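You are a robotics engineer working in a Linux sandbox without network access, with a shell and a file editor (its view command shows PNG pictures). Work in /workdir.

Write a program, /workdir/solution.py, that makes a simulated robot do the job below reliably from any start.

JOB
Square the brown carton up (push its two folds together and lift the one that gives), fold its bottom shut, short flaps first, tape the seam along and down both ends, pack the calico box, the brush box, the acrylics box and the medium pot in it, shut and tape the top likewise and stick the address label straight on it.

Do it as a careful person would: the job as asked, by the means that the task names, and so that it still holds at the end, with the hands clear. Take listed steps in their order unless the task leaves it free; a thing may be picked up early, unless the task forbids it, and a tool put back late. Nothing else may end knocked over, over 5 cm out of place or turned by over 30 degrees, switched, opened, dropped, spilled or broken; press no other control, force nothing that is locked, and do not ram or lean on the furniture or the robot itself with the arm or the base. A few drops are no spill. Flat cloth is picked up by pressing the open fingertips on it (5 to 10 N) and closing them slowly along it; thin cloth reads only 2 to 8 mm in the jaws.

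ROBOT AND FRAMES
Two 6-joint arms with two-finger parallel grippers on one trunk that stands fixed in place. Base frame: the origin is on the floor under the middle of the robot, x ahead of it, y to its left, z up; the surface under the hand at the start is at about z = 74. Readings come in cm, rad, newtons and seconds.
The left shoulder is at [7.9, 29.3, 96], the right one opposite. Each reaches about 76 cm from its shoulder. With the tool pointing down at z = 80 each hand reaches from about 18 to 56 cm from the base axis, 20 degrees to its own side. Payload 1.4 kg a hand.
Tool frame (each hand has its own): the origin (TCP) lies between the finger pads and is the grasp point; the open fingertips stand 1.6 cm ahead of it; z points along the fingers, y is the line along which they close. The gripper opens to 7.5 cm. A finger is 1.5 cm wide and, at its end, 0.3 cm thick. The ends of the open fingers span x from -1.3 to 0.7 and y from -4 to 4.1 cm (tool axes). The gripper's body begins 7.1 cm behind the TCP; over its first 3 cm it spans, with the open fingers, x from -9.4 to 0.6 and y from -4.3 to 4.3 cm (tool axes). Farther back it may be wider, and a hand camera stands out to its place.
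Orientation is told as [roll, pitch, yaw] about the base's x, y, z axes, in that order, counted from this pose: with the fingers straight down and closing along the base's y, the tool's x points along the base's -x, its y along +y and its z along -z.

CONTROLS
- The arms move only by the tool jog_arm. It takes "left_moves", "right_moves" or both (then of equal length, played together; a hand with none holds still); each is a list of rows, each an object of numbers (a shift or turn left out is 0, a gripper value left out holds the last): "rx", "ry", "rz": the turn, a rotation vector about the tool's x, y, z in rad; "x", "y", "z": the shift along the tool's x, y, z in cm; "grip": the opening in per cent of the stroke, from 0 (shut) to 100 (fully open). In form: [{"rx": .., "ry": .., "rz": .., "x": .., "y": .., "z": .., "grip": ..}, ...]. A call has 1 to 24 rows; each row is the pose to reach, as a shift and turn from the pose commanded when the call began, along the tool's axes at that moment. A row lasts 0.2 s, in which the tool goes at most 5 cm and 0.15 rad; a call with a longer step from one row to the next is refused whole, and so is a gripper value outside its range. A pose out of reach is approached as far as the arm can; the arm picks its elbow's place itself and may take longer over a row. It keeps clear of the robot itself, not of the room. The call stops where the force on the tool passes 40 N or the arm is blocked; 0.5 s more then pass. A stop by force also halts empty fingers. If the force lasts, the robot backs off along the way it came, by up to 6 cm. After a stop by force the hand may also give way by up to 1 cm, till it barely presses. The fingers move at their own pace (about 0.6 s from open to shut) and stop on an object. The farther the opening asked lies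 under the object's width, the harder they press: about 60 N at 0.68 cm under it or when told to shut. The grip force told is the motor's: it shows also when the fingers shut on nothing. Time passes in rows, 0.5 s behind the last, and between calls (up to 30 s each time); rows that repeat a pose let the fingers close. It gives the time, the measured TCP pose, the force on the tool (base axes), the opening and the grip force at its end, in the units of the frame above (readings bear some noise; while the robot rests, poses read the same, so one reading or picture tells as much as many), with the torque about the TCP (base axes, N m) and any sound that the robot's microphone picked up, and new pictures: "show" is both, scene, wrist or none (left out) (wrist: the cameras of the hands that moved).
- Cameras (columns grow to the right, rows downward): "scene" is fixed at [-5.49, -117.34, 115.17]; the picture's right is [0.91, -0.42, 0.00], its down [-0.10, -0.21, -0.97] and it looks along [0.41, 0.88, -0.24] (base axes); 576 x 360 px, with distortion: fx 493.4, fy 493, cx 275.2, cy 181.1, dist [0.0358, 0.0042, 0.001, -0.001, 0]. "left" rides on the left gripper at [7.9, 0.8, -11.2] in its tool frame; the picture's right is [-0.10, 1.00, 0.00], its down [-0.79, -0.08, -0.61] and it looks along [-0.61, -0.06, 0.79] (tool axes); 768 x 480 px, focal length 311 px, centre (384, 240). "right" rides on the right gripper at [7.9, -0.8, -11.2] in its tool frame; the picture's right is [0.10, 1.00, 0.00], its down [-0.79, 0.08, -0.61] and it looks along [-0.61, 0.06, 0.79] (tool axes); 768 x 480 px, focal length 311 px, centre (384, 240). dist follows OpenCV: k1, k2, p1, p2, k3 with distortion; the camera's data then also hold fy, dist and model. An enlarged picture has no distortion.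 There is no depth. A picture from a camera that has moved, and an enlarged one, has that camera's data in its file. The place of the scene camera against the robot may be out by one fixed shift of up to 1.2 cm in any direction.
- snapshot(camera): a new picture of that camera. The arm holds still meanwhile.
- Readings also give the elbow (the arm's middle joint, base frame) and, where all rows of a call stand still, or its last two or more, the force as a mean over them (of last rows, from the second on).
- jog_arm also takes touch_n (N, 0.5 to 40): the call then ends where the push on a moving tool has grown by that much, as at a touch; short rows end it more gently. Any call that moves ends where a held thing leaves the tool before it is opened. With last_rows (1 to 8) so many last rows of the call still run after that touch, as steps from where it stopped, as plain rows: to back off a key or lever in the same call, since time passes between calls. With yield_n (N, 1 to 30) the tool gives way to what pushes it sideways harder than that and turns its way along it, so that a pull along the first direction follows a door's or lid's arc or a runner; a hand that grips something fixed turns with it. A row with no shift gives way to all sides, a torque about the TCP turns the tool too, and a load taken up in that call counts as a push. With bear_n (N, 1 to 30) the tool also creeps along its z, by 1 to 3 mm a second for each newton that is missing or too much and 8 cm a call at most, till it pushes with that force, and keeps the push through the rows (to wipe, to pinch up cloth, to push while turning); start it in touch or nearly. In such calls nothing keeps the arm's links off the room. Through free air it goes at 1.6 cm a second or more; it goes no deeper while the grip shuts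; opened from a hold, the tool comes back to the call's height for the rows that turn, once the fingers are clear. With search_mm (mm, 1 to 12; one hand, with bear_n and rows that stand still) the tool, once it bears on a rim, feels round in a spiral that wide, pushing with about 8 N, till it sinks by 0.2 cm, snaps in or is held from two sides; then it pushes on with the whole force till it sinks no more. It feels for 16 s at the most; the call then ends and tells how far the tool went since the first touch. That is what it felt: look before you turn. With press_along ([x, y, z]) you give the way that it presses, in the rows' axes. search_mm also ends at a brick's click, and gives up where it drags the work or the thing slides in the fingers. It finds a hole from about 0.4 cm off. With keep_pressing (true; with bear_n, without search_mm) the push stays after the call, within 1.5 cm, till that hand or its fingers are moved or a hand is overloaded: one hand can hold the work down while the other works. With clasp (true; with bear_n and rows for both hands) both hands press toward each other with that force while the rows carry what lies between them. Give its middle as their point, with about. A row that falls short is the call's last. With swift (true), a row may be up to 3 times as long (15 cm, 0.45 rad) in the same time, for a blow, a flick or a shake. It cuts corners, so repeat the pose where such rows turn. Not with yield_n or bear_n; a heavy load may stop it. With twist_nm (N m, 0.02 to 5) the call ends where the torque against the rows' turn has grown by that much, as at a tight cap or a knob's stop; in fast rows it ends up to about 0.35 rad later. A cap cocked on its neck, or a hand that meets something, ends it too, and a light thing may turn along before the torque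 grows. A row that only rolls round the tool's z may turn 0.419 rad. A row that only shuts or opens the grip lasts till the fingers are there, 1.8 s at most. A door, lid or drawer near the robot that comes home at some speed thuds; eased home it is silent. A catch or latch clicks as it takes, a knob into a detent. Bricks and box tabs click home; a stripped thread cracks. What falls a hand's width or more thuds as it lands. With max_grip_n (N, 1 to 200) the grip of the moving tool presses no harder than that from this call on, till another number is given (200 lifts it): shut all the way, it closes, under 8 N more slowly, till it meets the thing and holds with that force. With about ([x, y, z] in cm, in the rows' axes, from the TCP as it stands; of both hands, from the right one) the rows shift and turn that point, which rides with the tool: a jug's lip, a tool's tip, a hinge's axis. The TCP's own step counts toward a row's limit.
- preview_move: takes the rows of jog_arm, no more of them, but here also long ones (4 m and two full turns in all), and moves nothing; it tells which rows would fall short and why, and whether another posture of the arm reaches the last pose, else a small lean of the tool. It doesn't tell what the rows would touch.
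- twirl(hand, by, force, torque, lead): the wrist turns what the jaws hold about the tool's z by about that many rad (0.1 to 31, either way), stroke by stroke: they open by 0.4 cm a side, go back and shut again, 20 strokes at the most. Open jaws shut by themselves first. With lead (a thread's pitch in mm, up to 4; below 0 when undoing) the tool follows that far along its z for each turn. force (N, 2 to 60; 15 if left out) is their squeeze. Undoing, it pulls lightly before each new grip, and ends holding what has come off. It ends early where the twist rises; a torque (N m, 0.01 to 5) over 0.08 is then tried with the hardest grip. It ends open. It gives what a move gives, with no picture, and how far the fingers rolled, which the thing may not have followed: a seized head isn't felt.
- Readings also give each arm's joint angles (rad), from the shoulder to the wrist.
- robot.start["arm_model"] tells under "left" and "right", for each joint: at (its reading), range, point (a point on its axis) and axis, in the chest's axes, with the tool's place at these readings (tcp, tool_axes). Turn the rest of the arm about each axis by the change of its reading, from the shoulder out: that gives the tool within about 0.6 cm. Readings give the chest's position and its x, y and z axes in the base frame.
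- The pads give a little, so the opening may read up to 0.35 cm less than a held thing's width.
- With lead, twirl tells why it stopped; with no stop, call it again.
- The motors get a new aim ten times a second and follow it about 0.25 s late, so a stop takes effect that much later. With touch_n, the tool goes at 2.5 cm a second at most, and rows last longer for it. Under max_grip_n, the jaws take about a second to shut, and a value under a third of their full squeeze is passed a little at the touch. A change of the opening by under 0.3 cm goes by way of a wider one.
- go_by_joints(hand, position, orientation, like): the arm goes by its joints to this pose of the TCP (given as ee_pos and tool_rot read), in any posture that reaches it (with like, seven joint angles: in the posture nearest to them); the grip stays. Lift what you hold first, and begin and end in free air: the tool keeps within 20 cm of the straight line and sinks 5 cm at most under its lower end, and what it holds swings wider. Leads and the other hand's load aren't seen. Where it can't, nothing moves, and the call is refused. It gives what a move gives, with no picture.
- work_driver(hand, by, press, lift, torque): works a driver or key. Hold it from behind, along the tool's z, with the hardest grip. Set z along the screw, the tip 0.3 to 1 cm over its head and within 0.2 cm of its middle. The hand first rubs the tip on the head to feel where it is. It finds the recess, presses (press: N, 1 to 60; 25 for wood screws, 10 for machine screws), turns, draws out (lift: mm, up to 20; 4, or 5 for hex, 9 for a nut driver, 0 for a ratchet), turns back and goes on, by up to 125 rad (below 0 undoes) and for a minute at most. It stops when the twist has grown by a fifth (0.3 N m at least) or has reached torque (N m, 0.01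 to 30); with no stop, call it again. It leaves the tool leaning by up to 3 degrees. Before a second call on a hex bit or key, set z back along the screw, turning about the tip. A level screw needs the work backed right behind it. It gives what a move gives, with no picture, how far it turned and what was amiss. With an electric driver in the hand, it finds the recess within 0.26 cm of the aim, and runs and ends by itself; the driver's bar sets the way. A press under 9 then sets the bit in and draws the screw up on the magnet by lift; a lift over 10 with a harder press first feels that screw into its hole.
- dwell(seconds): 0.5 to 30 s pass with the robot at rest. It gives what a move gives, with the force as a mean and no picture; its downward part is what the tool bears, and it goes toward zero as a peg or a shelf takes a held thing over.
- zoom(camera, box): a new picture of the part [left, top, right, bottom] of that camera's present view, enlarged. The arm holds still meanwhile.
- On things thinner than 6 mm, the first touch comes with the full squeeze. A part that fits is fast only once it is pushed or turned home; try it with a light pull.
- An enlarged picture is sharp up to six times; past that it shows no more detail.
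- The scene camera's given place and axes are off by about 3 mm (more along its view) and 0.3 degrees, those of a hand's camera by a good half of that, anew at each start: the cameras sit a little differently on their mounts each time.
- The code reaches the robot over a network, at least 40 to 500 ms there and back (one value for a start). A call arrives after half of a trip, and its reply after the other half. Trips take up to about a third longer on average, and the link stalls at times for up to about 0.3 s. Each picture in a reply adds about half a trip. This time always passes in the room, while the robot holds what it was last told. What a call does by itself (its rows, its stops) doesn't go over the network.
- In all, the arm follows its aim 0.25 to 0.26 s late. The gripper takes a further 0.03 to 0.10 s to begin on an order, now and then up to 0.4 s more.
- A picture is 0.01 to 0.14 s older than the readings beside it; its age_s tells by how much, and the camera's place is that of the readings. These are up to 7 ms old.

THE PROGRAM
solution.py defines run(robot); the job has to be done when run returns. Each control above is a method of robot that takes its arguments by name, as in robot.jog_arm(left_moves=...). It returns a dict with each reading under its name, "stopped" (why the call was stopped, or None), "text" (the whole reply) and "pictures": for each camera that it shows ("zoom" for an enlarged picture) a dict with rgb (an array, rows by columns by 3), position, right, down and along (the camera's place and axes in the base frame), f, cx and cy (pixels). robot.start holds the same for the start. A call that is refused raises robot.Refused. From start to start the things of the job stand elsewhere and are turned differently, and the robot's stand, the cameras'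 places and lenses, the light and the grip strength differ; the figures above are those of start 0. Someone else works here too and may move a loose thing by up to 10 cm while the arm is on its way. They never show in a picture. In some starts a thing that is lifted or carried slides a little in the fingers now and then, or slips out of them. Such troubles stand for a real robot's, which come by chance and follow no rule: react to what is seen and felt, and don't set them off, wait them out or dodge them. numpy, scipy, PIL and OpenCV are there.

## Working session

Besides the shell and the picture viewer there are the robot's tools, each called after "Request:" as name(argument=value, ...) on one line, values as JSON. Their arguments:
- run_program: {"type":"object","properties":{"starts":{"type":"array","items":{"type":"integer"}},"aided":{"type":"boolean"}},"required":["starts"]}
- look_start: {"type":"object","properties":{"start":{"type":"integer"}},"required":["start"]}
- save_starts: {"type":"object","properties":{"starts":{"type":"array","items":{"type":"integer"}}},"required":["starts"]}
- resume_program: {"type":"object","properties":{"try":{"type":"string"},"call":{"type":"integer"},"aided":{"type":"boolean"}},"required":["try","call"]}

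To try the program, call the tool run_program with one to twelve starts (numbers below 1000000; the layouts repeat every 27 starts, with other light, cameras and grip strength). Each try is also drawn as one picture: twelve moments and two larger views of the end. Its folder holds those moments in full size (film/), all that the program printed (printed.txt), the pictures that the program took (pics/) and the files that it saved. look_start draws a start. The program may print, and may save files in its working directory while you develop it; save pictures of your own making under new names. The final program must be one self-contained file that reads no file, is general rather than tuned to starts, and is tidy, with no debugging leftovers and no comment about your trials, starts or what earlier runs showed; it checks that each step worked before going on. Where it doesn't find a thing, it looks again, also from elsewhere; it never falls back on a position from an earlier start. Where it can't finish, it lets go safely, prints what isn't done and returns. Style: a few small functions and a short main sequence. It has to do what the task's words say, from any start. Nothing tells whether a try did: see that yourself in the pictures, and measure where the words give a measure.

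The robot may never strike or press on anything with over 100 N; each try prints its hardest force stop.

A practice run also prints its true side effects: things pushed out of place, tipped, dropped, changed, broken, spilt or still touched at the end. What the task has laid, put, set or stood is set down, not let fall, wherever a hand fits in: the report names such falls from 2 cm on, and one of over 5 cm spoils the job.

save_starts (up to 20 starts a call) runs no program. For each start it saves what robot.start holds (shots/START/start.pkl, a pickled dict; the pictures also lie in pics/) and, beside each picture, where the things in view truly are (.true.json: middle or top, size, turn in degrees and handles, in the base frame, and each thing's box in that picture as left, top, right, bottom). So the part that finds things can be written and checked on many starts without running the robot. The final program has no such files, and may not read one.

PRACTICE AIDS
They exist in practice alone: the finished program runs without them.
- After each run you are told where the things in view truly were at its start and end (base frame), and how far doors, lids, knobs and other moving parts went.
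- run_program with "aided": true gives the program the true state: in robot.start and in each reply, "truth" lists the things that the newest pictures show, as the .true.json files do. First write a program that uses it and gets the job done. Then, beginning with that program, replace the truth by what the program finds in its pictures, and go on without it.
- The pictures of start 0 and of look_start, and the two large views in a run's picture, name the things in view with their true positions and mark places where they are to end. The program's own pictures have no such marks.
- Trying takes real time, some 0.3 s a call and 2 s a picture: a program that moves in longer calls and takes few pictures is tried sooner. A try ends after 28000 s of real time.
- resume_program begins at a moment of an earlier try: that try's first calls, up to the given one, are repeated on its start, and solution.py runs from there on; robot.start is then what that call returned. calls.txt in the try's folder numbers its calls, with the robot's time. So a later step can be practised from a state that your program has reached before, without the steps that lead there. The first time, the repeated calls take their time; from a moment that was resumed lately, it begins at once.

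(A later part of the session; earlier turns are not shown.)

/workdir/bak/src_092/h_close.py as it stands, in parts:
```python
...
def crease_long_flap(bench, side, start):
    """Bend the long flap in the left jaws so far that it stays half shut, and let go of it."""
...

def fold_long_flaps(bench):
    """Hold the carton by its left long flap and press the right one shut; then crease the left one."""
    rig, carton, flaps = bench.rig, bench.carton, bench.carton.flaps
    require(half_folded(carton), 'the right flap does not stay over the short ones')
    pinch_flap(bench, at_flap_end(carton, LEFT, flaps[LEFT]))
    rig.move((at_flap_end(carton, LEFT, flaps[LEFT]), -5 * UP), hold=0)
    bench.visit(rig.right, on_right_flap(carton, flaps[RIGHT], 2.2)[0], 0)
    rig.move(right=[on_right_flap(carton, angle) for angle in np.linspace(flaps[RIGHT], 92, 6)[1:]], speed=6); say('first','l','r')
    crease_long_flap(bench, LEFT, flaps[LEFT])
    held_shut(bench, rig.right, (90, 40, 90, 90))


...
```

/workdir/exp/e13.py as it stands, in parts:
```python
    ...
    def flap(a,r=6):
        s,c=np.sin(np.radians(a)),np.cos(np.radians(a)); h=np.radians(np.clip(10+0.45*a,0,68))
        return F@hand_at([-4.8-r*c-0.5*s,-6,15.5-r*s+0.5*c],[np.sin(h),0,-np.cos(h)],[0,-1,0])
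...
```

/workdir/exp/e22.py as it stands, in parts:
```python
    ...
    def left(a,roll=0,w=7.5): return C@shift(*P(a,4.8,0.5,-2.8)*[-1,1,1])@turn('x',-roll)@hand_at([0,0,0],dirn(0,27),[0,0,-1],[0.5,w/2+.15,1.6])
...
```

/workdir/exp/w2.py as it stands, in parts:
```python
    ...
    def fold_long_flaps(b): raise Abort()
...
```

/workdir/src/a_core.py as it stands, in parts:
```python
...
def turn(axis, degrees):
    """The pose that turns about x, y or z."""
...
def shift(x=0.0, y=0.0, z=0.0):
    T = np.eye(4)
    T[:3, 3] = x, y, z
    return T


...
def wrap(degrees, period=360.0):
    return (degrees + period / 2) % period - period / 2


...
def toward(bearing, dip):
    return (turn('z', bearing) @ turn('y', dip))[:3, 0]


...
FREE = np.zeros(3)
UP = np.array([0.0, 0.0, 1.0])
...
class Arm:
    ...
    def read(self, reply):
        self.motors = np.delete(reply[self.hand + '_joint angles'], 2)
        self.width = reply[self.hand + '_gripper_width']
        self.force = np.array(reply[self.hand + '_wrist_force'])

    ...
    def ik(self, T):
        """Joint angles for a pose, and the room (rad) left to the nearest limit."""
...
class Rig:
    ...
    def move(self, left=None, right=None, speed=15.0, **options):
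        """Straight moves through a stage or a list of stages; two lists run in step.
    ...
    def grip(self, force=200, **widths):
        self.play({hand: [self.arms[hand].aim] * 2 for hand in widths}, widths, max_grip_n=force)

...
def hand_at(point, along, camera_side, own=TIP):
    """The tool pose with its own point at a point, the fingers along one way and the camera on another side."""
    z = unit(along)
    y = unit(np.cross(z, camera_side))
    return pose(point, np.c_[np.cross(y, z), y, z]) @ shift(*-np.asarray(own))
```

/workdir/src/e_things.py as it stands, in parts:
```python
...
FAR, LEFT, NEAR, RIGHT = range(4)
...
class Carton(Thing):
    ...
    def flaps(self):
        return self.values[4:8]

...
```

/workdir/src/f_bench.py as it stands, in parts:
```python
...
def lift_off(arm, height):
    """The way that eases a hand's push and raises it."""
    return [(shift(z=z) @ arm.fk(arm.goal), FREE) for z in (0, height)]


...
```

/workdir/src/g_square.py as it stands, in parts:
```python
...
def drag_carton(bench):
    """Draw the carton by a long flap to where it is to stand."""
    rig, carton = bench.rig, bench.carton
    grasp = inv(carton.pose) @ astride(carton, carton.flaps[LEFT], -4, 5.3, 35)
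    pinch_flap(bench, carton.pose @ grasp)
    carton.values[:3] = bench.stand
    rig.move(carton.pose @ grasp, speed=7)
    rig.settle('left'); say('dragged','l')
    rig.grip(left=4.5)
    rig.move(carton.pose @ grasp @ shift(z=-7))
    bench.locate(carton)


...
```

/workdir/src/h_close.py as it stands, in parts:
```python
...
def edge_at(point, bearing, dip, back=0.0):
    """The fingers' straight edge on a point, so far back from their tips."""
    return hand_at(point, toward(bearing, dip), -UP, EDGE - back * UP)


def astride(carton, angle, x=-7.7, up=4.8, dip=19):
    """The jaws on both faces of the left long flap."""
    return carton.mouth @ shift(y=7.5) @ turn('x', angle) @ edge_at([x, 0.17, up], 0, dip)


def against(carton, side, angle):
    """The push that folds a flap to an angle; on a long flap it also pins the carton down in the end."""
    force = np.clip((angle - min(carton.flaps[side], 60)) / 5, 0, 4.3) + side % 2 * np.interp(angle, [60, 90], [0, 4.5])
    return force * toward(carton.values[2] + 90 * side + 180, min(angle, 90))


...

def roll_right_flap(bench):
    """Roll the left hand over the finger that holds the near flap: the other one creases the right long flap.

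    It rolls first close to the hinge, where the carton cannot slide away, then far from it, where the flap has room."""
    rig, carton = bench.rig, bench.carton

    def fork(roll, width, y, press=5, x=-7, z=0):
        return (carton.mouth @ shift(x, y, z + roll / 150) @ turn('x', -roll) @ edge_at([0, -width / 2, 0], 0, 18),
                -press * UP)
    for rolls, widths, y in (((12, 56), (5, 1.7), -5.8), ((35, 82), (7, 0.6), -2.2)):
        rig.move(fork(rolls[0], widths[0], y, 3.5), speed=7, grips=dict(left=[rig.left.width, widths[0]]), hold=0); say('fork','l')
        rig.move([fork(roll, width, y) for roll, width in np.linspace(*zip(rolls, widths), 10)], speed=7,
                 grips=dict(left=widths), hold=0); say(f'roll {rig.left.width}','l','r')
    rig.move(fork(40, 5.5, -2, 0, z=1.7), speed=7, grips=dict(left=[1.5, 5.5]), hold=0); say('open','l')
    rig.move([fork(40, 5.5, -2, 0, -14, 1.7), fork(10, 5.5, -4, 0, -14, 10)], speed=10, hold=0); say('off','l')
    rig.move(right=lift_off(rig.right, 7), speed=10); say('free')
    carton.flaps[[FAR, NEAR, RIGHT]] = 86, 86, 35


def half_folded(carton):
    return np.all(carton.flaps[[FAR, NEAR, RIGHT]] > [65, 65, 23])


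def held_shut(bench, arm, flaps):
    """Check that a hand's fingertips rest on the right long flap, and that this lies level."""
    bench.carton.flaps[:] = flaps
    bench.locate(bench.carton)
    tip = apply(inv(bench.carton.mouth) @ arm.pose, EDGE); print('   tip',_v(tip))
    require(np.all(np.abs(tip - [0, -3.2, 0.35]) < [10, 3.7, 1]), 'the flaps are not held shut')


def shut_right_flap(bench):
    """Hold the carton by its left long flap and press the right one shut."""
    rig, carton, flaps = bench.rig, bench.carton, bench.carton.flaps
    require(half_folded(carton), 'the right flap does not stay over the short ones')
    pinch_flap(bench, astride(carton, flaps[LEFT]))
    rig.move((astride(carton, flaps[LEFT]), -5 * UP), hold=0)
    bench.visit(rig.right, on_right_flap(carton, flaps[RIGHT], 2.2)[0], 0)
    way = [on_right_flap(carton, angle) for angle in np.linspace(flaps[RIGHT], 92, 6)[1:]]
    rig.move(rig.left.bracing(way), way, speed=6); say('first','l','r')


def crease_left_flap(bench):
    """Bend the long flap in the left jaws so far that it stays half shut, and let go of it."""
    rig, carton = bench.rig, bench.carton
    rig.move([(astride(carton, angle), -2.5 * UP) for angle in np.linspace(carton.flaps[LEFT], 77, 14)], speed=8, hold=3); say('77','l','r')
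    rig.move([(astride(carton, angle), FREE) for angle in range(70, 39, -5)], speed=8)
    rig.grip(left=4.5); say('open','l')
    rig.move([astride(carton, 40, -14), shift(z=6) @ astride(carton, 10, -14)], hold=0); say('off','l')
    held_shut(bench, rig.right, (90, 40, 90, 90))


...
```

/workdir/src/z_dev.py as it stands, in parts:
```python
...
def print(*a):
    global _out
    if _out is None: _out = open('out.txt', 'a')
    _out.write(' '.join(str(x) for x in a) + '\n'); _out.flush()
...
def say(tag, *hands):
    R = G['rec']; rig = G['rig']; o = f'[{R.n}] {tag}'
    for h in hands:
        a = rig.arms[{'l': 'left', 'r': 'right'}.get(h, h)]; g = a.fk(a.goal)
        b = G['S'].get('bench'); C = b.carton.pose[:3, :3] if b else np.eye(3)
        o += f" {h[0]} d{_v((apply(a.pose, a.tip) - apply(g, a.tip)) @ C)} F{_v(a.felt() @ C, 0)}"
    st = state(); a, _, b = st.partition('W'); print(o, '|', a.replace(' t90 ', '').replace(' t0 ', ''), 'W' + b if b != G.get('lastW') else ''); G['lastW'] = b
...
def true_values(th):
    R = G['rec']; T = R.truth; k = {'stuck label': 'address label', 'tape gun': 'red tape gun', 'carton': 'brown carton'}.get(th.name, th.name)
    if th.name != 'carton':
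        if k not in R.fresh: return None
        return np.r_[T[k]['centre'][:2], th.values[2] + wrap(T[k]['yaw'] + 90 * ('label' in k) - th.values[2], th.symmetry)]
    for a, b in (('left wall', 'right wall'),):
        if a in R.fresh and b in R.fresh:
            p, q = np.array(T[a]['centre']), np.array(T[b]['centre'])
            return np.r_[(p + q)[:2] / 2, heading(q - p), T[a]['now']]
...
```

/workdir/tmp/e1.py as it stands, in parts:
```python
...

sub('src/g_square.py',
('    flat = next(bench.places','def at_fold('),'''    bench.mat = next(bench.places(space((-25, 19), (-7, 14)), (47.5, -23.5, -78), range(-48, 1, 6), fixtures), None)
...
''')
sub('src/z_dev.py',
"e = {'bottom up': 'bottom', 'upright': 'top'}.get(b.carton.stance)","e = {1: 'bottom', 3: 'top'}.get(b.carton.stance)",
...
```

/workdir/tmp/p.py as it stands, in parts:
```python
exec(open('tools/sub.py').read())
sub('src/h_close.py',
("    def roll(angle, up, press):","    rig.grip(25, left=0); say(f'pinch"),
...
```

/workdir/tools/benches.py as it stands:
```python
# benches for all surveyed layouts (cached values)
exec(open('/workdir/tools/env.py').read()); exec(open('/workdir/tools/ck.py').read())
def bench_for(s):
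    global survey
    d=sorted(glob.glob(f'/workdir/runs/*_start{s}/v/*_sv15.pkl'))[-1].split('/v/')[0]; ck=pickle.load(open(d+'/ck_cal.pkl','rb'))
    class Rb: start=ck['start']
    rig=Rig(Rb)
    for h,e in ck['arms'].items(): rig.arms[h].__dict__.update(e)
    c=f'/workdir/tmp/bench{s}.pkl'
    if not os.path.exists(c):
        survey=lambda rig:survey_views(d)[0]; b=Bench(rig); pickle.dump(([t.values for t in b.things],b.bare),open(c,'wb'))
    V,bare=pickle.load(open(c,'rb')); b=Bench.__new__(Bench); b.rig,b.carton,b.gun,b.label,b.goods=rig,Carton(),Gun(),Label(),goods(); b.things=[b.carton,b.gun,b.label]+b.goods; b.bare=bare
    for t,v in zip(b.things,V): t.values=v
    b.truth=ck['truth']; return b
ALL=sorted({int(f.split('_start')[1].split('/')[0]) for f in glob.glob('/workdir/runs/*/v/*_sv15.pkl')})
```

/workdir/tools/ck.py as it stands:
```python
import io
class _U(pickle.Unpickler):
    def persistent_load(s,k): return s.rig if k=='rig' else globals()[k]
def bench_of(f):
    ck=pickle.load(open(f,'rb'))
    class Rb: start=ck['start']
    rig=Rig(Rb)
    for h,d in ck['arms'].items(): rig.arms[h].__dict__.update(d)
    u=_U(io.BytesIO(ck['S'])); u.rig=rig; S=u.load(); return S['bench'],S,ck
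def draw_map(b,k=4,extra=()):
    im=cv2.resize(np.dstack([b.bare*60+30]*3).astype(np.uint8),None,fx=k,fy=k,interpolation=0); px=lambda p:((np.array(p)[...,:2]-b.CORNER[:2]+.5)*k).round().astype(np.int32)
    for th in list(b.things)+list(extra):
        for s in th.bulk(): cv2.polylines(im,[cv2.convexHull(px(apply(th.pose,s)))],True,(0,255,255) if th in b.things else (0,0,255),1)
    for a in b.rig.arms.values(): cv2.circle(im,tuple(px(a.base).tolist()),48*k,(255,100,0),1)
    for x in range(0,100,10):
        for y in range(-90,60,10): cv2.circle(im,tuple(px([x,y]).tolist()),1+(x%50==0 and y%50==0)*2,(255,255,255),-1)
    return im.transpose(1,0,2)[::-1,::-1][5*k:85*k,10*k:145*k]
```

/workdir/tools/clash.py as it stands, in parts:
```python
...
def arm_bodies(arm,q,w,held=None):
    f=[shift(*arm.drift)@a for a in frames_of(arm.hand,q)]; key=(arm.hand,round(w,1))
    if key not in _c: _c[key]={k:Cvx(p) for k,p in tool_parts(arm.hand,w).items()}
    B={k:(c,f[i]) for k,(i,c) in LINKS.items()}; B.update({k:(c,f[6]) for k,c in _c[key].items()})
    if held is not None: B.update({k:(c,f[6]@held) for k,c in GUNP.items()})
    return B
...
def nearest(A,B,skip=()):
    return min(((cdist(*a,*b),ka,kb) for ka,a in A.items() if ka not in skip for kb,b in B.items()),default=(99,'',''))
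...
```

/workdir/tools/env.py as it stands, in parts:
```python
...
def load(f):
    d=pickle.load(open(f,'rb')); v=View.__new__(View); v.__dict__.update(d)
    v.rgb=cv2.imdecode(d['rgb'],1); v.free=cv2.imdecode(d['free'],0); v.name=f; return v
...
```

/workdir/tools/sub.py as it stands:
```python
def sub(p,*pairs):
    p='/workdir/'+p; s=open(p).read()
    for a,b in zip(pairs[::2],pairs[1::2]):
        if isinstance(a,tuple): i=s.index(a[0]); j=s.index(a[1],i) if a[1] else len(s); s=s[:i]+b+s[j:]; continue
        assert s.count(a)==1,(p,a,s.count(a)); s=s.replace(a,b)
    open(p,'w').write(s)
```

```bash
cd /workdir && ./lg | tail -n +5 | cut -c1-150
```

```text
[87] back l d-.3,-.3,-.4 F0,0,-0 r d-.3,-.5,-1.1 F-0,-0,3 | C-.1,.5 y-0 W87 F 65 -0 2 -0
[88] near l d0,.0,-.2 F2,-0,-5 r d.3,.0,-.9 F-1,-1,3 | C.3,.6 y1 W88 F 65 ? 96 0
[90] both l d0,-.1,-.2 F2,-0,-6 r d-.6,-.3,.3 F1,1,-4 | C.3,.6 y1 W88 F 93 -0 97 0
[91] fork l d-.3,1.2,-1.3 F3,-2,-4 | C.2,.7 y0 W87 F 93 -0 107 1
[92] roll 1.52 l d-.3,0,-.2 F1,-0,-5 r d-.3,-.2,.2 F0,0,-4 | C.3,1.3 y-4 W89 F 95 -0 89 41
[93] fork l d-.4,-1.1,0 F1,1,-4 | C.5,2.6 y-11 W92 F 94 -0 91 18
[94] roll 1.4 l d.2,.6,.7 F-4,-0,-2 r d.2,1.9,2.0 F-0,-1,-4 | C2.4,4.1 y-14 t91  W92 F 102 -0 90 43
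[95] open l d0,-.1,.0 F1,-0,-1 | C2.3,2.2 y-16 W88 F 88 -0 88 20
[96] off l d.0,0,.3 F-2,1,0 | C2.3,2.2 y-16 W88 F 88 -0 87 20
[97] free | C2.2,2.3 y-17 W89 F 80 -0 83 19
[99] fc  s0.93 48.5,-14.2,-53.4,89.5 81,0,84,20 err .0,.0,1.1,.1 89 F 80 -0 83 19
[102] pinch 0.28 l d-.1,.3,-.2 F1,-0,-0 | C.2,.5 y1 W89 F 80 0 83 19
[106] dragged l d-.1,-.1,-.1 F-0,-1,0 | C.3,-.1 y-0 W90 F 80 0 83 19
[110] fc  s0.94 45.7,-15.2,-41.7,89.7 81,1,85,19 err -.1,.0,.8,.2 90 F 80 0 83 19
Mishap: the right flap does not stay over the short ones.
   at [110] close_carton>shut_right_flap
[118] fc  s0.93 45.7,-15.4,-42.0,90.2 80,-1,72,20 err -.1,-.2,.4,.7 90 F 80 0 83 19
[124] back l d.1,-.1,-.1 F-1,0,1 r d-.2,-.1,-.4 F0,-0,1 | C-.1,.2 y-0 
[125] near l d-.3,.5,-1.1 F0,-0,-3 r d-.3,-.2,-.6 F0,-0,2 | C-.1,.2 y-0 W90 F 80 0 108 19
[127] both l d-.2,.5,-1.0 F1,-1,-4 r d-.3,-.2,-.7 F0,0,-3 | C-.1,.2 y-0 W90 F 104 0 108 19
[128] fork l d-.4,1.5,-1.4 F0,-2,-2 | C-.5,-.1 y-2 W87 F 105 0 108 20
[129] roll 1.98 l d-.5,-1.0,.1 F-0,1,-5 r d-.6,-.7,-.7 F1,1,-3 | C-.5,-.1 y-1 W88 F 105 0 88 44
[130] fork l d-.4,-1.6,-.1 F2,1,-4 | C-.2,1.5 y-8 W92 F 105 0 91 22
[133] roll 0.74 l d-.1,-.4,1.0 F-1,1,-4 r d-.3,.5,-.2 F0,-0,-4 | C.6,2.6 y-9 t92  W92 F 119 -1 87 64
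[134] open l d.1,-.2,.4 F3,-0,-2 | C1.0,2.4 y-12 W91 F 99 -1 83 31
[135] off l d.1,-.1,.3 F-1,0,0 | C1.0,2.4 y-12 
[136] free | C1.0,2.4 y-12 W91 F 87 -1 83 31
[138] fc  s0.92 47.9,-14.4,-52.9,90.9 76,-0,72,32 err -.2,-.1,1.0,-.3 91 F 87 -1 83 31
[141] pinch 0.28 l d.1,.2,.1 F0,-0,0 | C.3,.5 y1 W91 F 87 -0 83 30
[142] dragged l d.1,.1,0 F-0,-0,0 | C.3,.3 y1 
[146] fc  s0.88 46.1,-15.2,-40.5,91.4 87,0,78,32 err -.1,-.2,.7,.3 91 F 87 -0 83 30
[149] pinch 0.3 l d.0,-.1,-.4 F-2,-0,1 | C.2,.2 y1 
[152] first l d.1,.0,-.3 F-3,-0,-3 r d0,.9,.1 F0,-1,-7 | C.3,.5 y2 W91 F 90 -0 90 90
[153] 77 l d.1,.3,-.1 F-1,-1,-1 r d-.1,.8,.0 F-0,-1,-7 | C.3,.4 y2 W92 F 90 76 90 90
[155] open l d.1,.2,-.5 F-2,-0,1 | C.4,.2 y2 W91 F 90 39 90 90
[156] off l d.3,.5,.8 F2,-1,-2 | C.4,.2 y2 
[158] fc  s0.80 46.7,-15.8,-37.5,90.6 88,36,90,89 err .2,-.6,.8,-.7 91 F 90 39 90 90
   tip 4.5,-2.1,.4
[160] 90 l d.2,.3,.2 F-0,-0,-8 r d.1,.5,.1 F-0,-1,-8 | C-.6,.1 y-1 W91 F 90 88 90 90
[163] fc  s0.66 45.9,-15.5,-37.3,90.7 95,91,93,92 err -.5,-.1,1.2,-.5 91 F 90 88 90 90
   tip 1.7,-1.7,.2
== fold1 at call 163, 462 s
EXC Abort() experiment:1946 > steps:1941 > persevere:1738 > <lambda>:1725 > close_carton:1583 > take_gun:1945
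end 163 calls 462 s real 221 cpu 17
```

```bash
cd /workdir && cat > tmp/r.py <<'EOF'
exec(open('tools/benches.py').read())
for f in('body','clash'): exec(open(f'/workdir/tools/{f}.py').read())
b=bench_for(4); L,R=b.rig.left,b.rig.right; c=b.carton
for st in (1,3):
 for v in ((45.7,-15,-42),(47.3,-14,-36),(44,-16,-47)):
  o=[]
  for be in (180,170,160,150,140):
    c.values=np.r_[v,90,90,42,90,0,st]; K=c.mouth
    s=np.sin(np.radians(be)); y=-7.2+12*s+4.4*abs(np.cos(np.radians(be)))
    T=K@hand_at([-6,y,0],toward(be,44),UP,(-1,0,1.6)); q,room=R.ik(T); up=R.ik(shift(z=9)@T)[1]
    BL=arm_bodies(L,L.ik(astride(c,42))[0],0.3); BR=arm_bodies(R,q,0)
    n=nearest(BR,BL)
    o.append(f'{be}: y{y:.1f} {room:.2f}/{up:.2f} LR{n[0]:.1f}')
  print(st,v,' | '.join(o),np.round(q,1))
EOF
python3 tmp/r.py; sed -n 1,40p tools/body.py
```

```text
1 (45.7, -15, -42) 180: y-2.8 -0.37/-1.05 LR4.1 | 170: y-0.8 -0.20/-0.68 LR4.1 | 160: y1.0 0.01/-0.35 LR3.0 | 150: y2.6 0.26/-0.07 LR2.3 | 140: y3.9 0.51/0.21 LR1.8 [0.2 0.6 1.5 1.  0.8 1.6]
1 (47.3, -14, -36) 180: y-2.8 -0.90/-1.71 LR4.1 | 170: y-0.8 -0.52/-1.39 LR4.1 | 160: y1.0 -0.21/-0.91 LR3.0 | 150: y2.6 0.07/-0.32 LR2.3 | 140: y3.9 0.35/0.02 LR1.8 [0.2 0.8 1.3 1.2 0.8 1.5]
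1 (44, -16, -47) 180: y-2.8 -0.19/-0.55 LR4.1 | 170: y-0.8 -0.03/-0.37 LR4.1 | 160: y1.0 0.17/-0.16 LR3.0 | 150: y2.6 0.41/0.09 LR2.3 | 140: y3.9 0.41/0.36 LR1.8 [0.1 0.5 1.7 0.8 0.8 1.7]
3 (45.7, -15, -42) 180: y-2.8 -0.15/-0.44 LR4.1 | 170: y-0.8 0.02/-0.26 LR4.1 | 160: y1.0 0.23/-0.05 LR3.0 | 150: y2.6 0.48/0.20 LR2.3 | 140: y3.9 0.51/0.48 LR1.8 [0.2 0.8 1.6 0.7 0.8 1.6]
3 (47.3, -14, -36) 180: y-2.8 -0.48/-1.03 LR4.1 | 170: y-0.8 -0.22/-0.70 LR4.1 | 160: y1.0 0.02/-0.28 LR3.0 | 150: y2.6 0.28/0.01 LR2.3 | 140: y3.9 0.57/0.30 LR1.8 [0.2 0.9 1.4 0.9 0.8 1.5]
3 (44, -16, -47) 180: y-2.8 0.02/-0.25 LR4.1 | 170: y-0.8 0.18/-0.09 LR4.1 | 160: y1.0 0.39/0.11 LR3.0 | 150: y2.6 0.64/0.36 LR2.3 | 140: y3.9 0.41/0.41 LR1.8 [0.1 0.7 1.8 0.6 0.8 1.7]
# boxes (frame index, lo, hi) of the arm; frames: 0 J1,1 upper,2 fore,3 J4,4 J5,5 J6,6 tool
def frames_of(hand,q):
    s=1 if hand=='right' else -1; d=np.degrees(q)
    links=[shift(6,-30*s,96)@turn('z',s*d[0]),shift(2)@turn('y',d[1]),shift(z=26.4)@turn('y',d[2]),shift(-6,0,24.5)@turn('y',d[3]),shift(z=7.4)@turn('x',s*(d[4]-90)),turn('z',s*d[5]),shift(4.4,0,16.63)]
    return list(itertools.accumulate(links,np.matmul))
def corners(lo,hi): return np.array([[a,b,c] for a in(lo[0],hi[0]) for b in(lo[1],hi[1]) for c in(lo[2],hi[2])],float)
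def cyl(axis,c,r,a,b):
    o=[]
    for t in np.arange(10)*np.pi/5:
        for e in(a,b):
            p=np.array(c,float); p[axis]=e; p[(axis+1)%3]+=r*np.cos(t); p[(axis+2)%3]+=r*np.sin(t); o.append(p)
    return np.array(o)
def tool_parts(hand,w):
    s=1 if hand=='left' else -1; h=w/2
    tipp=np.r_[corners((-1.0,h,1.7),(0.6,h+.3,1.7)),corners((-2.9,h,-2),(0.6,h+.8,-2))]
    base=np.r_[corners((-2.9,h,-2),(0.6,h+.8,-2)),corners((-9.2,h,-7.1),(0.6,h+2.1,-6.3))]
    return dict(tipA=tipp,tipB=tipp*[1,-1,1],finA=base,finB=base*[1,-1,1],body=corners((-9.4,-4.4,-10),(0.6,4.4,-7.1)),motor=cyl(2,(-4.4,0,0),2.95,-19.5,-10),
      cam=corners((7.1,0.8*s-1.1,-12.9),(9.6,0.8*s+1.1,-10.4)),stalk=corners((-2,0.4*s-.8,-12),(8,0.4*s+.8,-11)))
def parts(hand,q,w):
    f=frames_of(hand,q)
    P=dict(upper=apply(f[1],corners((-3.2,-4,-3),(3.2,4,29.5))),fore=apply(f[2],corners((-8.6,-2.8,2),(-3.4,2.8,22))),elbow=apply(f[2],corners((-8.6,-4,-3),(3,4,6))),
      j4=apply(f[3],cyl(1,(0,0,0),3.1,-3.6,3.6)),j5=apply(f[3],cyl(0,(0,0,7.4),3.1,-9,-3)),br=apply(f[3],corners((-7,-3.5,-1),(0,3.5,5))))
    P.update({k:apply(f[6],v) for k,v in tool_parts(hand,w).items()}); return P
def draw_parts(im,v,P,col=(0,255,0)):
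    for p in P.values(): cv2.polylines(im,[cv2.convexHull(v.project(p).astype(np.int32))],True,col,1,cv2.LINE_AA)
```

```bash
cd /workdir && python3 - <<'EOF'
exec(open('tools/sub.py').read())
sub('src/h_close.py',('def astride(','def against('),'''def astride(carton, side, angle, x=-7.7, up=4.8, dip=19):
    """The jaws on both faces of a long flap."""
    sign = 2 - side
    return carton.mouth @ shift(y=7.5 * sign) @ turn('x', sign * angle) @ edge_at([x, sign * 0.17, up], 0, dip)


''',('def roll_right_flap','def half_folded'),'''def crease_long_flap(bench, side, start, dip=19):
    """Bend the long flap in the left jaws so far that it stays half shut, and let go of it."""
    rig, carton = bench.rig, bench.carton

    def at(angle, x=-7.7):
        return astride(carton, side, angle, x, dip=dip)
    rig.move([(at(angle), -2.5 * UP) for angle in np.linspace(start, 77, 14)], speed=8, hold=3); say('77','l','r')
    rig.move([(at(angle), FREE) for angle in range(70, 39, -5)], speed=8)
    rig.grip(left=4.5); say('open','l')
    rig.move([at(40, -14), shift(z=6) @ at(10, -14)], hold=0); say('off','l')
    carton.flaps[side] = 40


def roll_right_flap(bench):
    """Roll the right long flap over the short ones in the left jaws, take it higher up and crease it."""
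    rig, carton = bench.rig, bench.carton

    def fork(roll, width):
        """The inner finger stays on the near flap; upright, it would slip into the gap beside it."""
        return carton.mouth @ shift(-6.6, -5.7, roll / 150) @ turn('x', -roll) @ edge_at([0, -width / 2, 0], 0, 25), -4.5 * UP
    rig.move(fork(12, 5.7), speed=7, grips=dict(left=5.7), hold=0); say('fork','l')
    rig.move([fork(*step) for step in np.linspace((16, 5.3), (62, 0.9), 10)], speed=7, grips=dict(left=[5.3, 0.9])); say(f'roll {rig.left.width}','l','r')
    rig.grip(25, left=0); say(f'pinch {rig.left.width}','l')
    rig.move([(astride(carton, RIGHT, angle, -6.6, 1.1, 25), FREE) for angle in (45, 27)], speed=8); say('unroll','l')
    rig.grip(left=4)
    rig.move(astride(carton, RIGHT, 26, dip=14), speed=8); say('regrip','l')
    rig.grip(25, left=0)
    crease_long_flap(bench, RIGHT, 26, 14)
    rig.move(right=lift_off(rig.right, 7), speed=10); say('free')
    carton.flaps[[FAR, NEAR]] = 86


''',('\n\ndef crease_left_flap','    held_shut(bench, rig.right'),'    crease_long_flap(bench, LEFT, flaps[LEFT])\n','''def shut_right_flap(bench):
    """Hold the carton by its left long flap and press the right one shut."""''','''def fold_long_flaps(bench):
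    """Hold the carton by its left long flap and press the right one shut; then crease the left one."""''','''    shut_right_flap(bench)
    crease_left_flap(bench)
''','''    fold_long_flaps(bench)
''','[65, 65, 23]','[65, 65, 28]')
s=open('src/h_close.py').read().replace('astride(carton, flaps[LEFT])','astride(carton, LEFT, flaps[LEFT])'); open('src/h_close.py','w').write(s)
sub('src/g_square.py','astride(carton, carton.flaps','astride(carton, LEFT, carton.flaps')
EOF
cat exp/w2.py; ./mk exp/w2.py "runs/103_start*/ck_stand1.pkl" nodry; sed -n '/^def fold_long/,/^def bar_long/p' src/h_close.py
```

```text
def experiment(rig,S):
    global fold_long_flaps
    def fold_long_flaps(b): raise Abort()
    steps(rig,S,'end')
11:35:37
def fold_long_flaps(bench):
    """Hold the carton by its left long flap and press the right one shut; then crease the left one."""
    rig, carton, flaps = bench.rig, bench.carton, bench.carton.flaps
    require(half_folded(carton), 'the right flap does not stay over the short ones')
    pinch_flap(bench, astride(carton, LEFT, flaps[LEFT]))
    rig.move((astride(carton, LEFT, flaps[LEFT]), -5 * UP), hold=0)
    bench.visit(rig.right, on_right_flap(carton, flaps[RIGHT], 2.2)[0], 0)
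    way = [on_right_flap(carton, angle) for angle in np.linspace(flaps[RIGHT], 92, 6)[1:]]
    rig.move(rig.left.bracing(way), way, speed=6); say('first','l','r')
    crease_long_flap(bench, LEFT, flaps[LEFT])
    held_shut(bench, rig.right, (90, 40, 90, 90))


def bar_long_flaps(bench):
```

Request:
resume_program(try="103_start16", call=77, aided=true)

```text
start 16: the program ran to its end; ended at 299 s after 27 calls; force stops 0; side effects: none; picture: runs/105_start16/film.png
truly, at the start (base frame, cm): brown carton middle [47.9, -12.0, 74.2], turned -74.0 degrees; calico box middle [39.8, 4.5, 75.8], turned 20.0 degrees; brown carton inside top [43.8, -13.2, 81.8], turned -74.0 degrees; brush box middle [38.9, 25.7, 75.0], turned -47.0 degrees; acrylics box middle [34.2, 15.8, 75.7], turned 18.0 degrees; medium pot middle [27.4, 26.7, 75.9], turned 160.0 degrees; address label middle [53.3, 22.9, 81.5], turned -71.0 degrees; brown carton left bottom flap middle [39.0, -10.9, 74.8], turned to 0.0 degrees (shut 90.0, open 0.0); brown carton front bottom flap middle [39.6, -14.4, 74.2], turned to 0.0 degrees (shut 90.0, open 0.0); brown carton left wall middle [46.9, -8.7, 74.8], turned to 2.0 degrees (shut 90.0, open 0.0); label feeder middle [56.9, 24.1, 77.7], turned -71.0 degrees; brown carton back bottom flap middle [43.7, -28.8, 75.1], turned to 0.0 degrees (shut 90.0, open 0.0); brown carton right bottom flap middle [45.1, -32.1, 74.4], turned to -0.0 degrees (shut 90.0, open 0.0); brown carton left top flap middle [54.8, -6.4, 74.8], turned to 0.0 degrees (shut 90.0, open 0.0); brown carton back wall middle [52.0, -26.4, 75.1], turned to 178.0 degrees (shut 90.0, open 0.0); brown carton front top flap middle [56.2, -9.7, 74.2], turned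 to 0.0 degrees (shut 90.0, open 0.0)
truly, at the end (base frame, cm): brown carton middle [41.3, -18.5, 86.4], turned -39.0 degrees; calico box middle [39.8, 4.5, 75.8], turned 20.0 degrees; brush box middle [38.9, 25.7, 75.0], turned -47.0 degrees; medium pot middle [27.4, 26.7, 75.9], turned 160.0 degrees; address label middle [53.3, 22.9, 81.5], turned -71.0 degrees; brown carton front bottom flap middle [42.4, -17.1, 94.6], turned to 27.8 degrees (shut 90.0, open 0.0); brown carton left bottom flap middle [40.3, -7.8, 91.3], turned to 82.6 degrees (shut 90.0, open 0.0); brown carton right bottom flap middle [51.7, -17.1, 91.1], turned to 85.5 degrees (shut 90.0, open 0.0); brown carton back bottom flap middle [50.8, -6.4, 95.0], turned to -0.6 degrees (shut 90.0, open 0.0); brown carton left wall middle [37.3, -5.4, 86.4], turned to 90.7 degrees (shut 90.0, open 0.0); brown carton right wall middle [54.7, -19.4, 86.4], turned to 90.7 degrees (shut 90.0, open 0.0); brown carton back wall middle [50.7, -6.4, 86.4], turned to 89.3 degrees (shut 90.0, open 0.0); used round brush middle [20.5, 57.3, 84.1], turned -45.0 degrees; used flat brush middle [21.5, 57.6, 84.6], turned -45.0 degrees; brown carton front top flap middle [41.3, -18.5, 77.8], turned to 0.0 degrees (shut 90.0, open 0.0); used filbert brush middle [21.7, 58.8, 83.6], turned -45.0 degrees
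truly, parts that move: brown carton left bottom flap turns from 90 (shut) to 0 (open) degrees: 0 at the start, 0 to 106.7 on the way, 82.6 at the end; brown carton front bottom flap turns from 90 (shut) to 0 (open) degrees: 0 at the start, 0 to 56 on the way, 27.8 at the end; brown carton left wall turns from 90 (shut) to 0 (open) degrees: 2 at the start, 2 to 90.7 on the way, 90.7 at the end; brown carton back bottom flap turns from 90 (shut) to 0 (open) degrees: 0 at the start, -0.7 to 0 on the way, -0.6 at the end; brown carton right bottom flap turns from 90 (shut) to 0 (open) degrees: -0 at the start, -0 to 118.9 on the way, 85.5 at the end; brown carton left top flap turns from 90 (shut) to 0 (open) degrees: 0 at the start, 0 to 0 on the way, 0 at the end; brown carton back wall turns from 90 (shut) to 0 (open) degrees: 178 at the start, 89.3 to 178 on the way, 89.3 at the end; brown carton front top flap turns from 90 (shut) to 0 (open) degrees: 0 at the start, -0.3 to 0.6 on the way, 0 at the end
```

```bash
cd /workdir && ./lg | tail -n +7 | cut -c1-150
```

```text
[90] both l d-.1,-.1,-.3 F2,-0,-6 r d-.6,-.3,.4 F1,1,-5 | t90  W88 F 91 0 97 0
[91] fork l d-.3,1.4,-1.3 F4,-3,-6 | t90  W88 F 92 0 107 1
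[92] roll 0.76 l d-.1,.1,-.2 F-3,1,-2 r d-.1,-.1,.3 F0,0,-4 | t90  W92 F 94 0 90 52
[93] pinch 0.4 l d-.2,.1,-.5 F-3,1,-2 | t90  W92 F 95 0 91 56
[94] unroll l d.3,.2,.0 F-4,1,1 | t90  W91 F 95 0 86 25
[96] regrip l d-.7,-.4,-2.4 F-7,3,6 | t92  W92 F 94 0 81 12
[98] 77 l d-.2,-.5,.7 F-2,1,0 r d-.1,2.0,1.1 F0,-2,-3 | t94  W92 F 113 -1 86 56
[100] open l d.0,.2,-.1 F1,-1,-1 | t90  W91 F 88 -1 83 28
[101] off l d.2,0,.6 F-6,2,2 | t90  W91 F 89 -1 83 28
[102] free | t90  W91 F 86 -1 83 28
[104] fc  s0.90 45.9,-12.5,-37.7,91.0 87,-0,85,29 err -.1,-.1,1.1,.3 91 F 86 -1 83 28
EXC Abort() experiment:1951 > steps:1946 > persevere:1743 > <lambda>:1730 > close_carton:1586 > fold_long_flaps:1950
end 104 calls 298 s real 55 cpu 3
```

```bash
cd /workdir && python3 - <<'EOF'
exec(open('tools/sub.py').read())
sub('src/h_close.py',("    rig.grip(25, left=0); say(f'pinch {rig.left.width}','l')\n    rig.move([(astride","    rig.grip(25, left=0)\n    crease_long"),'''    rig.move([(fork(50, 3)[0], FREE), shift(z=1.5) @ fork(35, 4)[0], astride(carton, RIGHT, 30, dip=14) @ shift(y=0.7)],
             speed=7, grips=dict(left=[1.5, 4, 5])); say('regrip','l')
''','RIGHT, 26, 14','RIGHT, 30, 14')
sub('src/z_dev.py','''    for a, b in (('left wall', 'right wall'),):
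''','''    if 'right wall' not in R.fresh or 'left wall' not in R.fresh:
        if 'inside' in R.fresh and 'brown carton' in R.fresh and th.stance % 2: return np.r_[T['inside'].get('top', T['inside'].get('centre'))[:2], th.values[2] + wrap(T['brown carton']['yaw'] - th.values[2], 180), 90]
    for a, b in (('left wall', 'right wall'),):
''')
EOF
./mk exp/w2.py "runs/103_start*/ck_stand1.pkl" nodry; python3 -c "
import pickle
l=pickle.load(open('runs/105_start16/log.pkl','rb')); print([(t['name'],list(t)) for t in l[15][2]['truth'] if 'inside' in t['name'] or 'wall' in t['name']])"; grep '\[92\]' runs/105_start16/out.txt
```

```text
11:37:14
[('brown carton right wall', ['name', 'centre', 'moves', 'axis', 'pivot', 'now', 'shut_open'])]
[92] roll 0.76 l d-.1,.1,-.2 F-3,1,-2 r d-.1,-.1,.3 F0,0,-4 | t90  W92 F 94 0 90 52
```

```bash
cd /workdir && python3 - <<'EOF'
exec(open('tools/sub.py').read())
sub('src/z_dev.py',("        if 'inside' in R.fresh and","    for a, b in (('left wall'"),'''        if 'brown carton' in R.fresh and th.stance % 2:
            yaw = th.values[2] + wrap(T['brown carton']['yaw'] - th.values[2], 180)
            return np.r_[np.array(T['brown carton']['centre'][:2]) + 7.68 * (2 - th.stance) * toward(yaw + 90, 0)[:2], yaw, 90]
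''')
EOF
./mk exp/w2.py "runs/103_start*/ck_stand1.pkl" nodry
```

```text
11:37:21
```

Request:
resume_program(try="103_start16", call=77, aided=true)

```text
start 16: the program ran to its end; ended at 318 s after 33 calls; force stops 0; side effects: none; picture: runs/106_start16/film.png
truly, at the start (base frame, cm): brown carton middle [47.9, -12.0, 74.2], turned -74.0 degrees; calico box middle [39.8, 4.5, 75.8], turned 20.0 degrees; brown carton inside top [43.8, -13.2, 81.8], turned -74.0 degrees; brush box middle [38.9, 25.7, 75.0], turned -47.0 degrees; acrylics box middle [34.2, 15.8, 75.7], turned 18.0 degrees; medium pot middle [27.4, 26.7, 75.9], turned 160.0 degrees; address label middle [53.3, 22.9, 81.5], turned -71.0 degrees; brown carton left bottom flap middle [39.0, -10.9, 74.8], turned to 0.0 degrees (shut 90.0, open 0.0); brown carton front bottom flap middle [39.6, -14.4, 74.2], turned to 0.0 degrees (shut 90.0, open 0.0); brown carton left wall middle [46.9, -8.7, 74.8], turned to 2.0 degrees (shut 90.0, open 0.0); label feeder middle [56.9, 24.1, 77.7], turned -71.0 degrees; brown carton back bottom flap middle [43.7, -28.8, 75.1], turned to 0.0 degrees (shut 90.0, open 0.0); brown carton right bottom flap middle [45.1, -32.1, 74.4], turned to -0.0 degrees (shut 90.0, open 0.0); brown carton left top flap middle [54.8, -6.4, 74.8], turned to 0.0 degrees (shut 90.0, open 0.0); brown carton back wall middle [52.0, -26.4, 75.1], turned to 178.0 degrees (shut 90.0, open 0.0); brown carton front top flap middle [56.2, -9.7, 74.2], turned to 0.0 degrees (shut 90.0, open 0.0)
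truly, at the end (base frame, cm): brown carton middle [40.6, -20.6, 86.4], turned -42.0 degrees; calico box middle [39.8, 4.5, 75.8], turned 20.0 degrees; brown carton inside top [45.7, -14.9, 90.6], turned -42.0 degrees; brush box middle [38.9, 25.7, 75.0], turned -47.0 degrees; medium pot middle [27.4, 26.7, 75.9], turned 160.0 degrees; address label middle [53.3, 22.9, 81.5], turned -71.0 degrees; brown carton front bottom flap middle [41.6, -19.5, 94.7], turned to 23.9 degrees (shut 90.0, open 0.0); brown carton left bottom flap middle [40.2, -9.9, 91.3], turned to 82.8 degrees (shut 90.0, open 0.0); brown carton right bottom flap middle [51.2, -19.8, 91.3], turned to 83.4 degrees (shut 90.0, open 0.0); brown carton back bottom flap middle [50.8, -9.1, 95.0], turned to -0.4 degrees (shut 90.0, open 0.0); brown carton left wall middle [37.3, -7.4, 86.4], turned to 90.1 degrees (shut 90.0, open 0.0); brown carton right wall middle [54.0, -22.3, 86.4], turned to 90.1 degrees (shut 90.0, open 0.0); brown carton back wall middle [50.8, -9.1, 86.4], turned to 89.9 degrees (shut 90.0, open 0.0); used round brush middle [20.5, 57.3, 84.1], turned -45.0 degrees; used flat brush middle [21.5, 57.6, 84.6], turned -45.0 degrees; brown carton front top flap middle [40.6, -20.6, 77.8], turned to -0.3 degrees (shut 90.0, open 0.0)
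truly, parts that move: brown carton left bottom flap turns from 90 (shut) to 0 (open) degrees: 0 at the start, 0 to 107.7 on the way, 82.8 at the end; brown carton front bottom flap turns from 90 (shut) to 0 (open) degrees: 0 at the start, 0 to 51.1 on the way, 23.9 at the end; brown carton left wall turns from 90 (shut) to 0 (open) degrees: 2 at the start, 2 to 90.1 on the way, 90.1 at the end; brown carton back bottom flap turns from 90 (shut) to 0 (open) degrees: 0 at the start, -0.5 to 0.3 on the way, -0.4 at the end; brown carton right bottom flap turns from 90 (shut) to 0 (open) degrees: -0 at the start, -0 to 121.3 on the way, 83.4 at the end; brown carton left top flap turns from 90 (shut) to 0 (open) degrees: 0 at the start, -6.5 to 0 on the way, -6.5 at the end; brown carton back wall turns from 90 (shut) to 0 (open) degrees: 178 at the start, 89.9 to 178 on the way, 89.9 at the end; brown carton front top flap turns from 90 (shut) to 0 (open) degrees: 0 at the start, -1.1 to 0.4 on the way, -0.3 at the end
```

```bash
cd /workdir && ./lg | tail -n +7 | cut -c1-150
```

```text
[90] both l d.0,.0,-.4 F1,-0,-5 r d-.8,-.3,.3 F1,1,-4 | C.0,.6 y0 W88 F 92 0 99 0
[91] fork l d-.6,.4,-1.5 F2,-1,-4 | C-.7,1.2 y-4 W87 F 92 0 108 3
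[92] roll 0.84 l d0,.5,-.2 F-4,1,-2 r d-.5,-.2,.3 F0,0,-4 | C.0,1.6 y-8 W92 F 98 0 102 50
[93] regrip l d-.8,-.9,-1.9 F-1,2,2 | C-1.7,2.8 y-11 t92  W92 F 95 0 83 11
[95] 77 l d.1,-.1,1.4 F2,-1,0 r d-.4,2.9,3.0 F1,-2,-7 | C-.8,3.6 y-4 t97  W92 F 100 -0 88 51
[97] open l d.1,.1,.1 F0,-0,0 | C-1.4,2.3 y-4 W90 F 87 -0 83 25
[98] off l d.3,-.2,.6 F-8,2,2 | C-1.4,2.3 y-4 W90 F 88 -0 83 25
[99] free | C-1.4,2.3 y-4 W90 F 84 -0 83 24
[101] fc  s0.92 45.5,-12.1,-39.8,90.3 84,-1,85,26 err -.1,-.2,1.1,.2 90 F 84 -0 83 24
[104] pinch 0.28 l d-.1,-.3,-.2 F-0,0,0 | C0,.0 y-1 W90 F 84 0 83 24
[106] dragged l d.0,.1,.1 F-1,-0,0 | C-.1,.1 y0 W90 F 83 -0 83 24
[110] fc  s0.92 45.4,-14.9,-41.3,90.1 85,-0,85,25 err -.2,-.1,.4,.0 90 F 83 -0 83 24
EXC Abort() experiment:1953 > steps:1948 > persevere:1741 > <lambda>:1728 > close_carton:1584 > fold_long_flaps:1952
end 110 calls 317 s real 65 cpu 4
```

```bash
cd /workdir && python3 - <<'EOF'
exec(open('tools/sub.py').read())
sub('src/h_close.py',("    def fork(roll, width):","    rig.grip(25, left=0)\n    crease_long"),'''    def fork(roll, width, y=-5.7, z=0.2, dip=25, press=4.5):
        """The inner fingertip on the near flap: it must not get into the gap beside that."""
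        return carton.mouth @ shift(-6.6, y, z) @ turn('x', -roll) @ edge_at([0, -width / 2, 0], 0, dip), -press * UP
    rig.move(fork(12, 5.7), speed=7, grips=dict(left=5.7), hold=0); say('fork','l')
    rig.move([fork(*step) for step in np.linspace((16, 5.3), (62, 0.9), 10)], speed=7, grips=dict(left=[5.3, 0.9])); say(f'roll {rig.left.width}','l','r')
    rig.move([fork(62, 2.5, press=1), fork(55, 4.5, -3.6, 2, 0, 0)], speed=7, grips=dict(left=[1.5, 4.5]), hold=0); say('tip','l')
    rig.move(astride(carton, RIGHT, 30, dip=14) @ shift(y=0.7), speed=7); say('regrip','l')
''')
EOF
./mk exp/w2.py "runs/103_start*/ck_stand1.pkl" nodry
```

```text
11:39:13
```

Request:
resume_program(try="103_start16", call=77, aided=true)

```text
start 16: the program ran to its end; ended at 297 s after 25 calls; force stops 0; side effects: none; picture: runs/107_start16/film.png
truly, at the start (base frame, cm): brown carton middle [47.9, -12.0, 74.2], turned -74.0 degrees; calico box middle [39.8, 4.5, 75.8], turned 20.0 degrees; brown carton inside top [43.8, -13.2, 81.8], turned -74.0 degrees; brush box middle [38.9, 25.7, 75.0], turned -47.0 degrees; acrylics box middle [34.2, 15.8, 75.7], turned 18.0 degrees; medium pot middle [27.4, 26.7, 75.9], turned 160.0 degrees; address label middle [53.3, 22.9, 81.5], turned -71.0 degrees; brown carton left bottom flap middle [39.0, -10.9, 74.8], turned to 0.0 degrees (shut 90.0, open 0.0); brown carton front bottom flap middle [39.6, -14.4, 74.2], turned to 0.0 degrees (shut 90.0, open 0.0); brown carton left wall middle [46.9, -8.7, 74.8], turned to 2.0 degrees (shut 90.0, open 0.0); label feeder middle [56.9, 24.1, 77.7], turned -71.0 degrees; brown carton back bottom flap middle [43.7, -28.8, 75.1], turned to 0.0 degrees (shut 90.0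, open 0.0); brown carton right bottom flap middle [45.1, -32.1, 74.4], turned to -0.0 degrees (shut 90.0, open 0.0); brown carton left top flap middle [54.8, -6.4, 74.8], turned to 0.0 degrees (shut 90.0, open 0.0); brown carton back wall middle [52.0, -26.4, 75.1], turned to 178.0 degrees (shut 90.0, open 0.0); brown carton front top flap middle [56.2, -9.7, 74.2], turned to 0.0 degrees (shut 90.0, open 0.0)
truly, at the end (base frame, cm): brown carton middle [39.9, -19.9, 86.4], turned -46.0 degrees; calico box middle [39.8, 4.5, 75.8], turned 20.0 degrees; brush box middle [38.9, 25.7, 75.0], turned -47.0 degrees; medium pot middle [27.4, 26.7, 75.9], turned 160.0 degrees; address label middle [53.3, 22.9, 81.5], turned -71.0 degrees; brown carton front bottom flap middle [41.4, -18.4, 94.4], turned to 34.0 degrees (shut 90.0, open 0.0); brown carton left bottom flap middle [40.3, -9.1, 91.3], turned to 83.4 degrees (shut 90.0, open 0.0); brown carton right bottom flap middle [50.4, -19.9, 91.0], turned to 86.8 degrees (shut 90.0, open 0.0); brown carton back bottom flap middle [50.8, -9.0, 95.0], turned to -1.2 degrees (shut 90.0, open 0.0); brown carton left wall middle [37.6, -6.4, 86.4], turned to 91.1 degrees (shut 90.0, open 0.0); brown carton right wall middle [53.1, -22.6, 86.4], turned to 91.1 degrees (shut 90.0, open 0.0); brown carton back wall middle [50.8, -9.1, 86.4], turned to 88.9 degrees (shut 90.0, open 0.0); used round brush middle [20.5, 57.3, 84.1], turned -45.0 degrees; used flat brush middle [21.5, 57.6, 84.6], turned -45.0 degrees; brown carton front top flap middle [39.9, -19.9, 77.8], turned to 1.3 degrees (shut 90.0, open 0.0); used filbert brush middle [21.7, 58.8, 83.6], turned -45.0 degrees
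truly, parts that move: brown carton left bottom flap turns from 90 (shut) to 0 (open) degrees: 0 at the start, 0 to 109.7 on the way, 83.4 at the end; brown carton front bottom flap turns from 90 (shut) to 0 (open) degrees: 0 at the start, 0 to 73.8 on the way, 34 at the end; brown carton left wall turns from 90 (shut) to 0 (open) degrees: 2 at the start, 2 to 91.1 on the way, 91.1 at the end; brown carton back bottom flap turns from 90 (shut) to 0 (open) degrees: 0 at the start, -1.2 to 0 on the way, -1.2 at the end; brown carton right bottom flap turns from 90 (shut) to 0 (open) degrees: -0 at the start, -0 to 117.7 on the way, 86.8 at the end; brown carton left top flap turns from 90 (shut) to 0 (open) degrees: 0 at the start, 0 to 0 on the way, 0 at the end; brown carton back wall turns from 90 (shut) to 0 (open) degrees: 178 at the start, 88.9 to 178 on the way, 88.9 at the end; brown carton front top flap turns from 90 (shut) to 0 (open) degrees: 0 at the start, -0.7 to 1.3 on the way, 1.3 at the end
```

```bash
cd /workdir && ./lg | tail -n +7 | cut -c1-150
```

```text
[90] both l d-.1,0,-.3 F2,-0,-6 r d-.6,-.3,.5 F1,1,-5 | C-.1,.4 y1 W88 F 90 0 98 -0
[91] fork l d-.4,1.6,-1.6 F3,-2,-5 | C-.1,.4 y1 W88 F 92 0 110 0
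[92] roll 0.84 l d-.1,.1,.0 F-4,1,-2 r d-.2,-.2,.3 F0,0,-4 | C.6,1.5 y-5 W92 F 94 0 92 52
[93] tip l d-.3,-.6,-.7 F-4,2,1 | C.5,1.7 y-8 W92 F 93 0 76 22
[94] regrip l d.1,.1,.2 F1,-0,-1 | C.5,1.7 y-8 
[96] 77 l d0,.5,.3 F1,-1,-3 r d-.2,.2,.3 F-0,-0,-3 | C-.2,.3 y-10 t91  W92 F 93 -1 88 74
[98] open l d.2,.4,.3 F-0,-0,-0 | C.0,.1 y-9 W91 F 93 -1 84 34
[99] off l d.2,-.1,.5 F-4,1,1 | C.0,.1 y-9 
[100] free | C.0,.1 y-9 W91 F 87 -1 83 34
[102] fc  s0.94 45.2,-14.6,-45.4,91.1 88,-0,86,34 err -.2,-.1,.9,0 91 F 87 -1 83 34
EXC Abort() experiment:1953 > steps:1948 > persevere:1741 > <lambda>:1728 > close_carton:1584 > fold_long_flaps:1952
end 102 calls 297 s real 80 cpu 3
```

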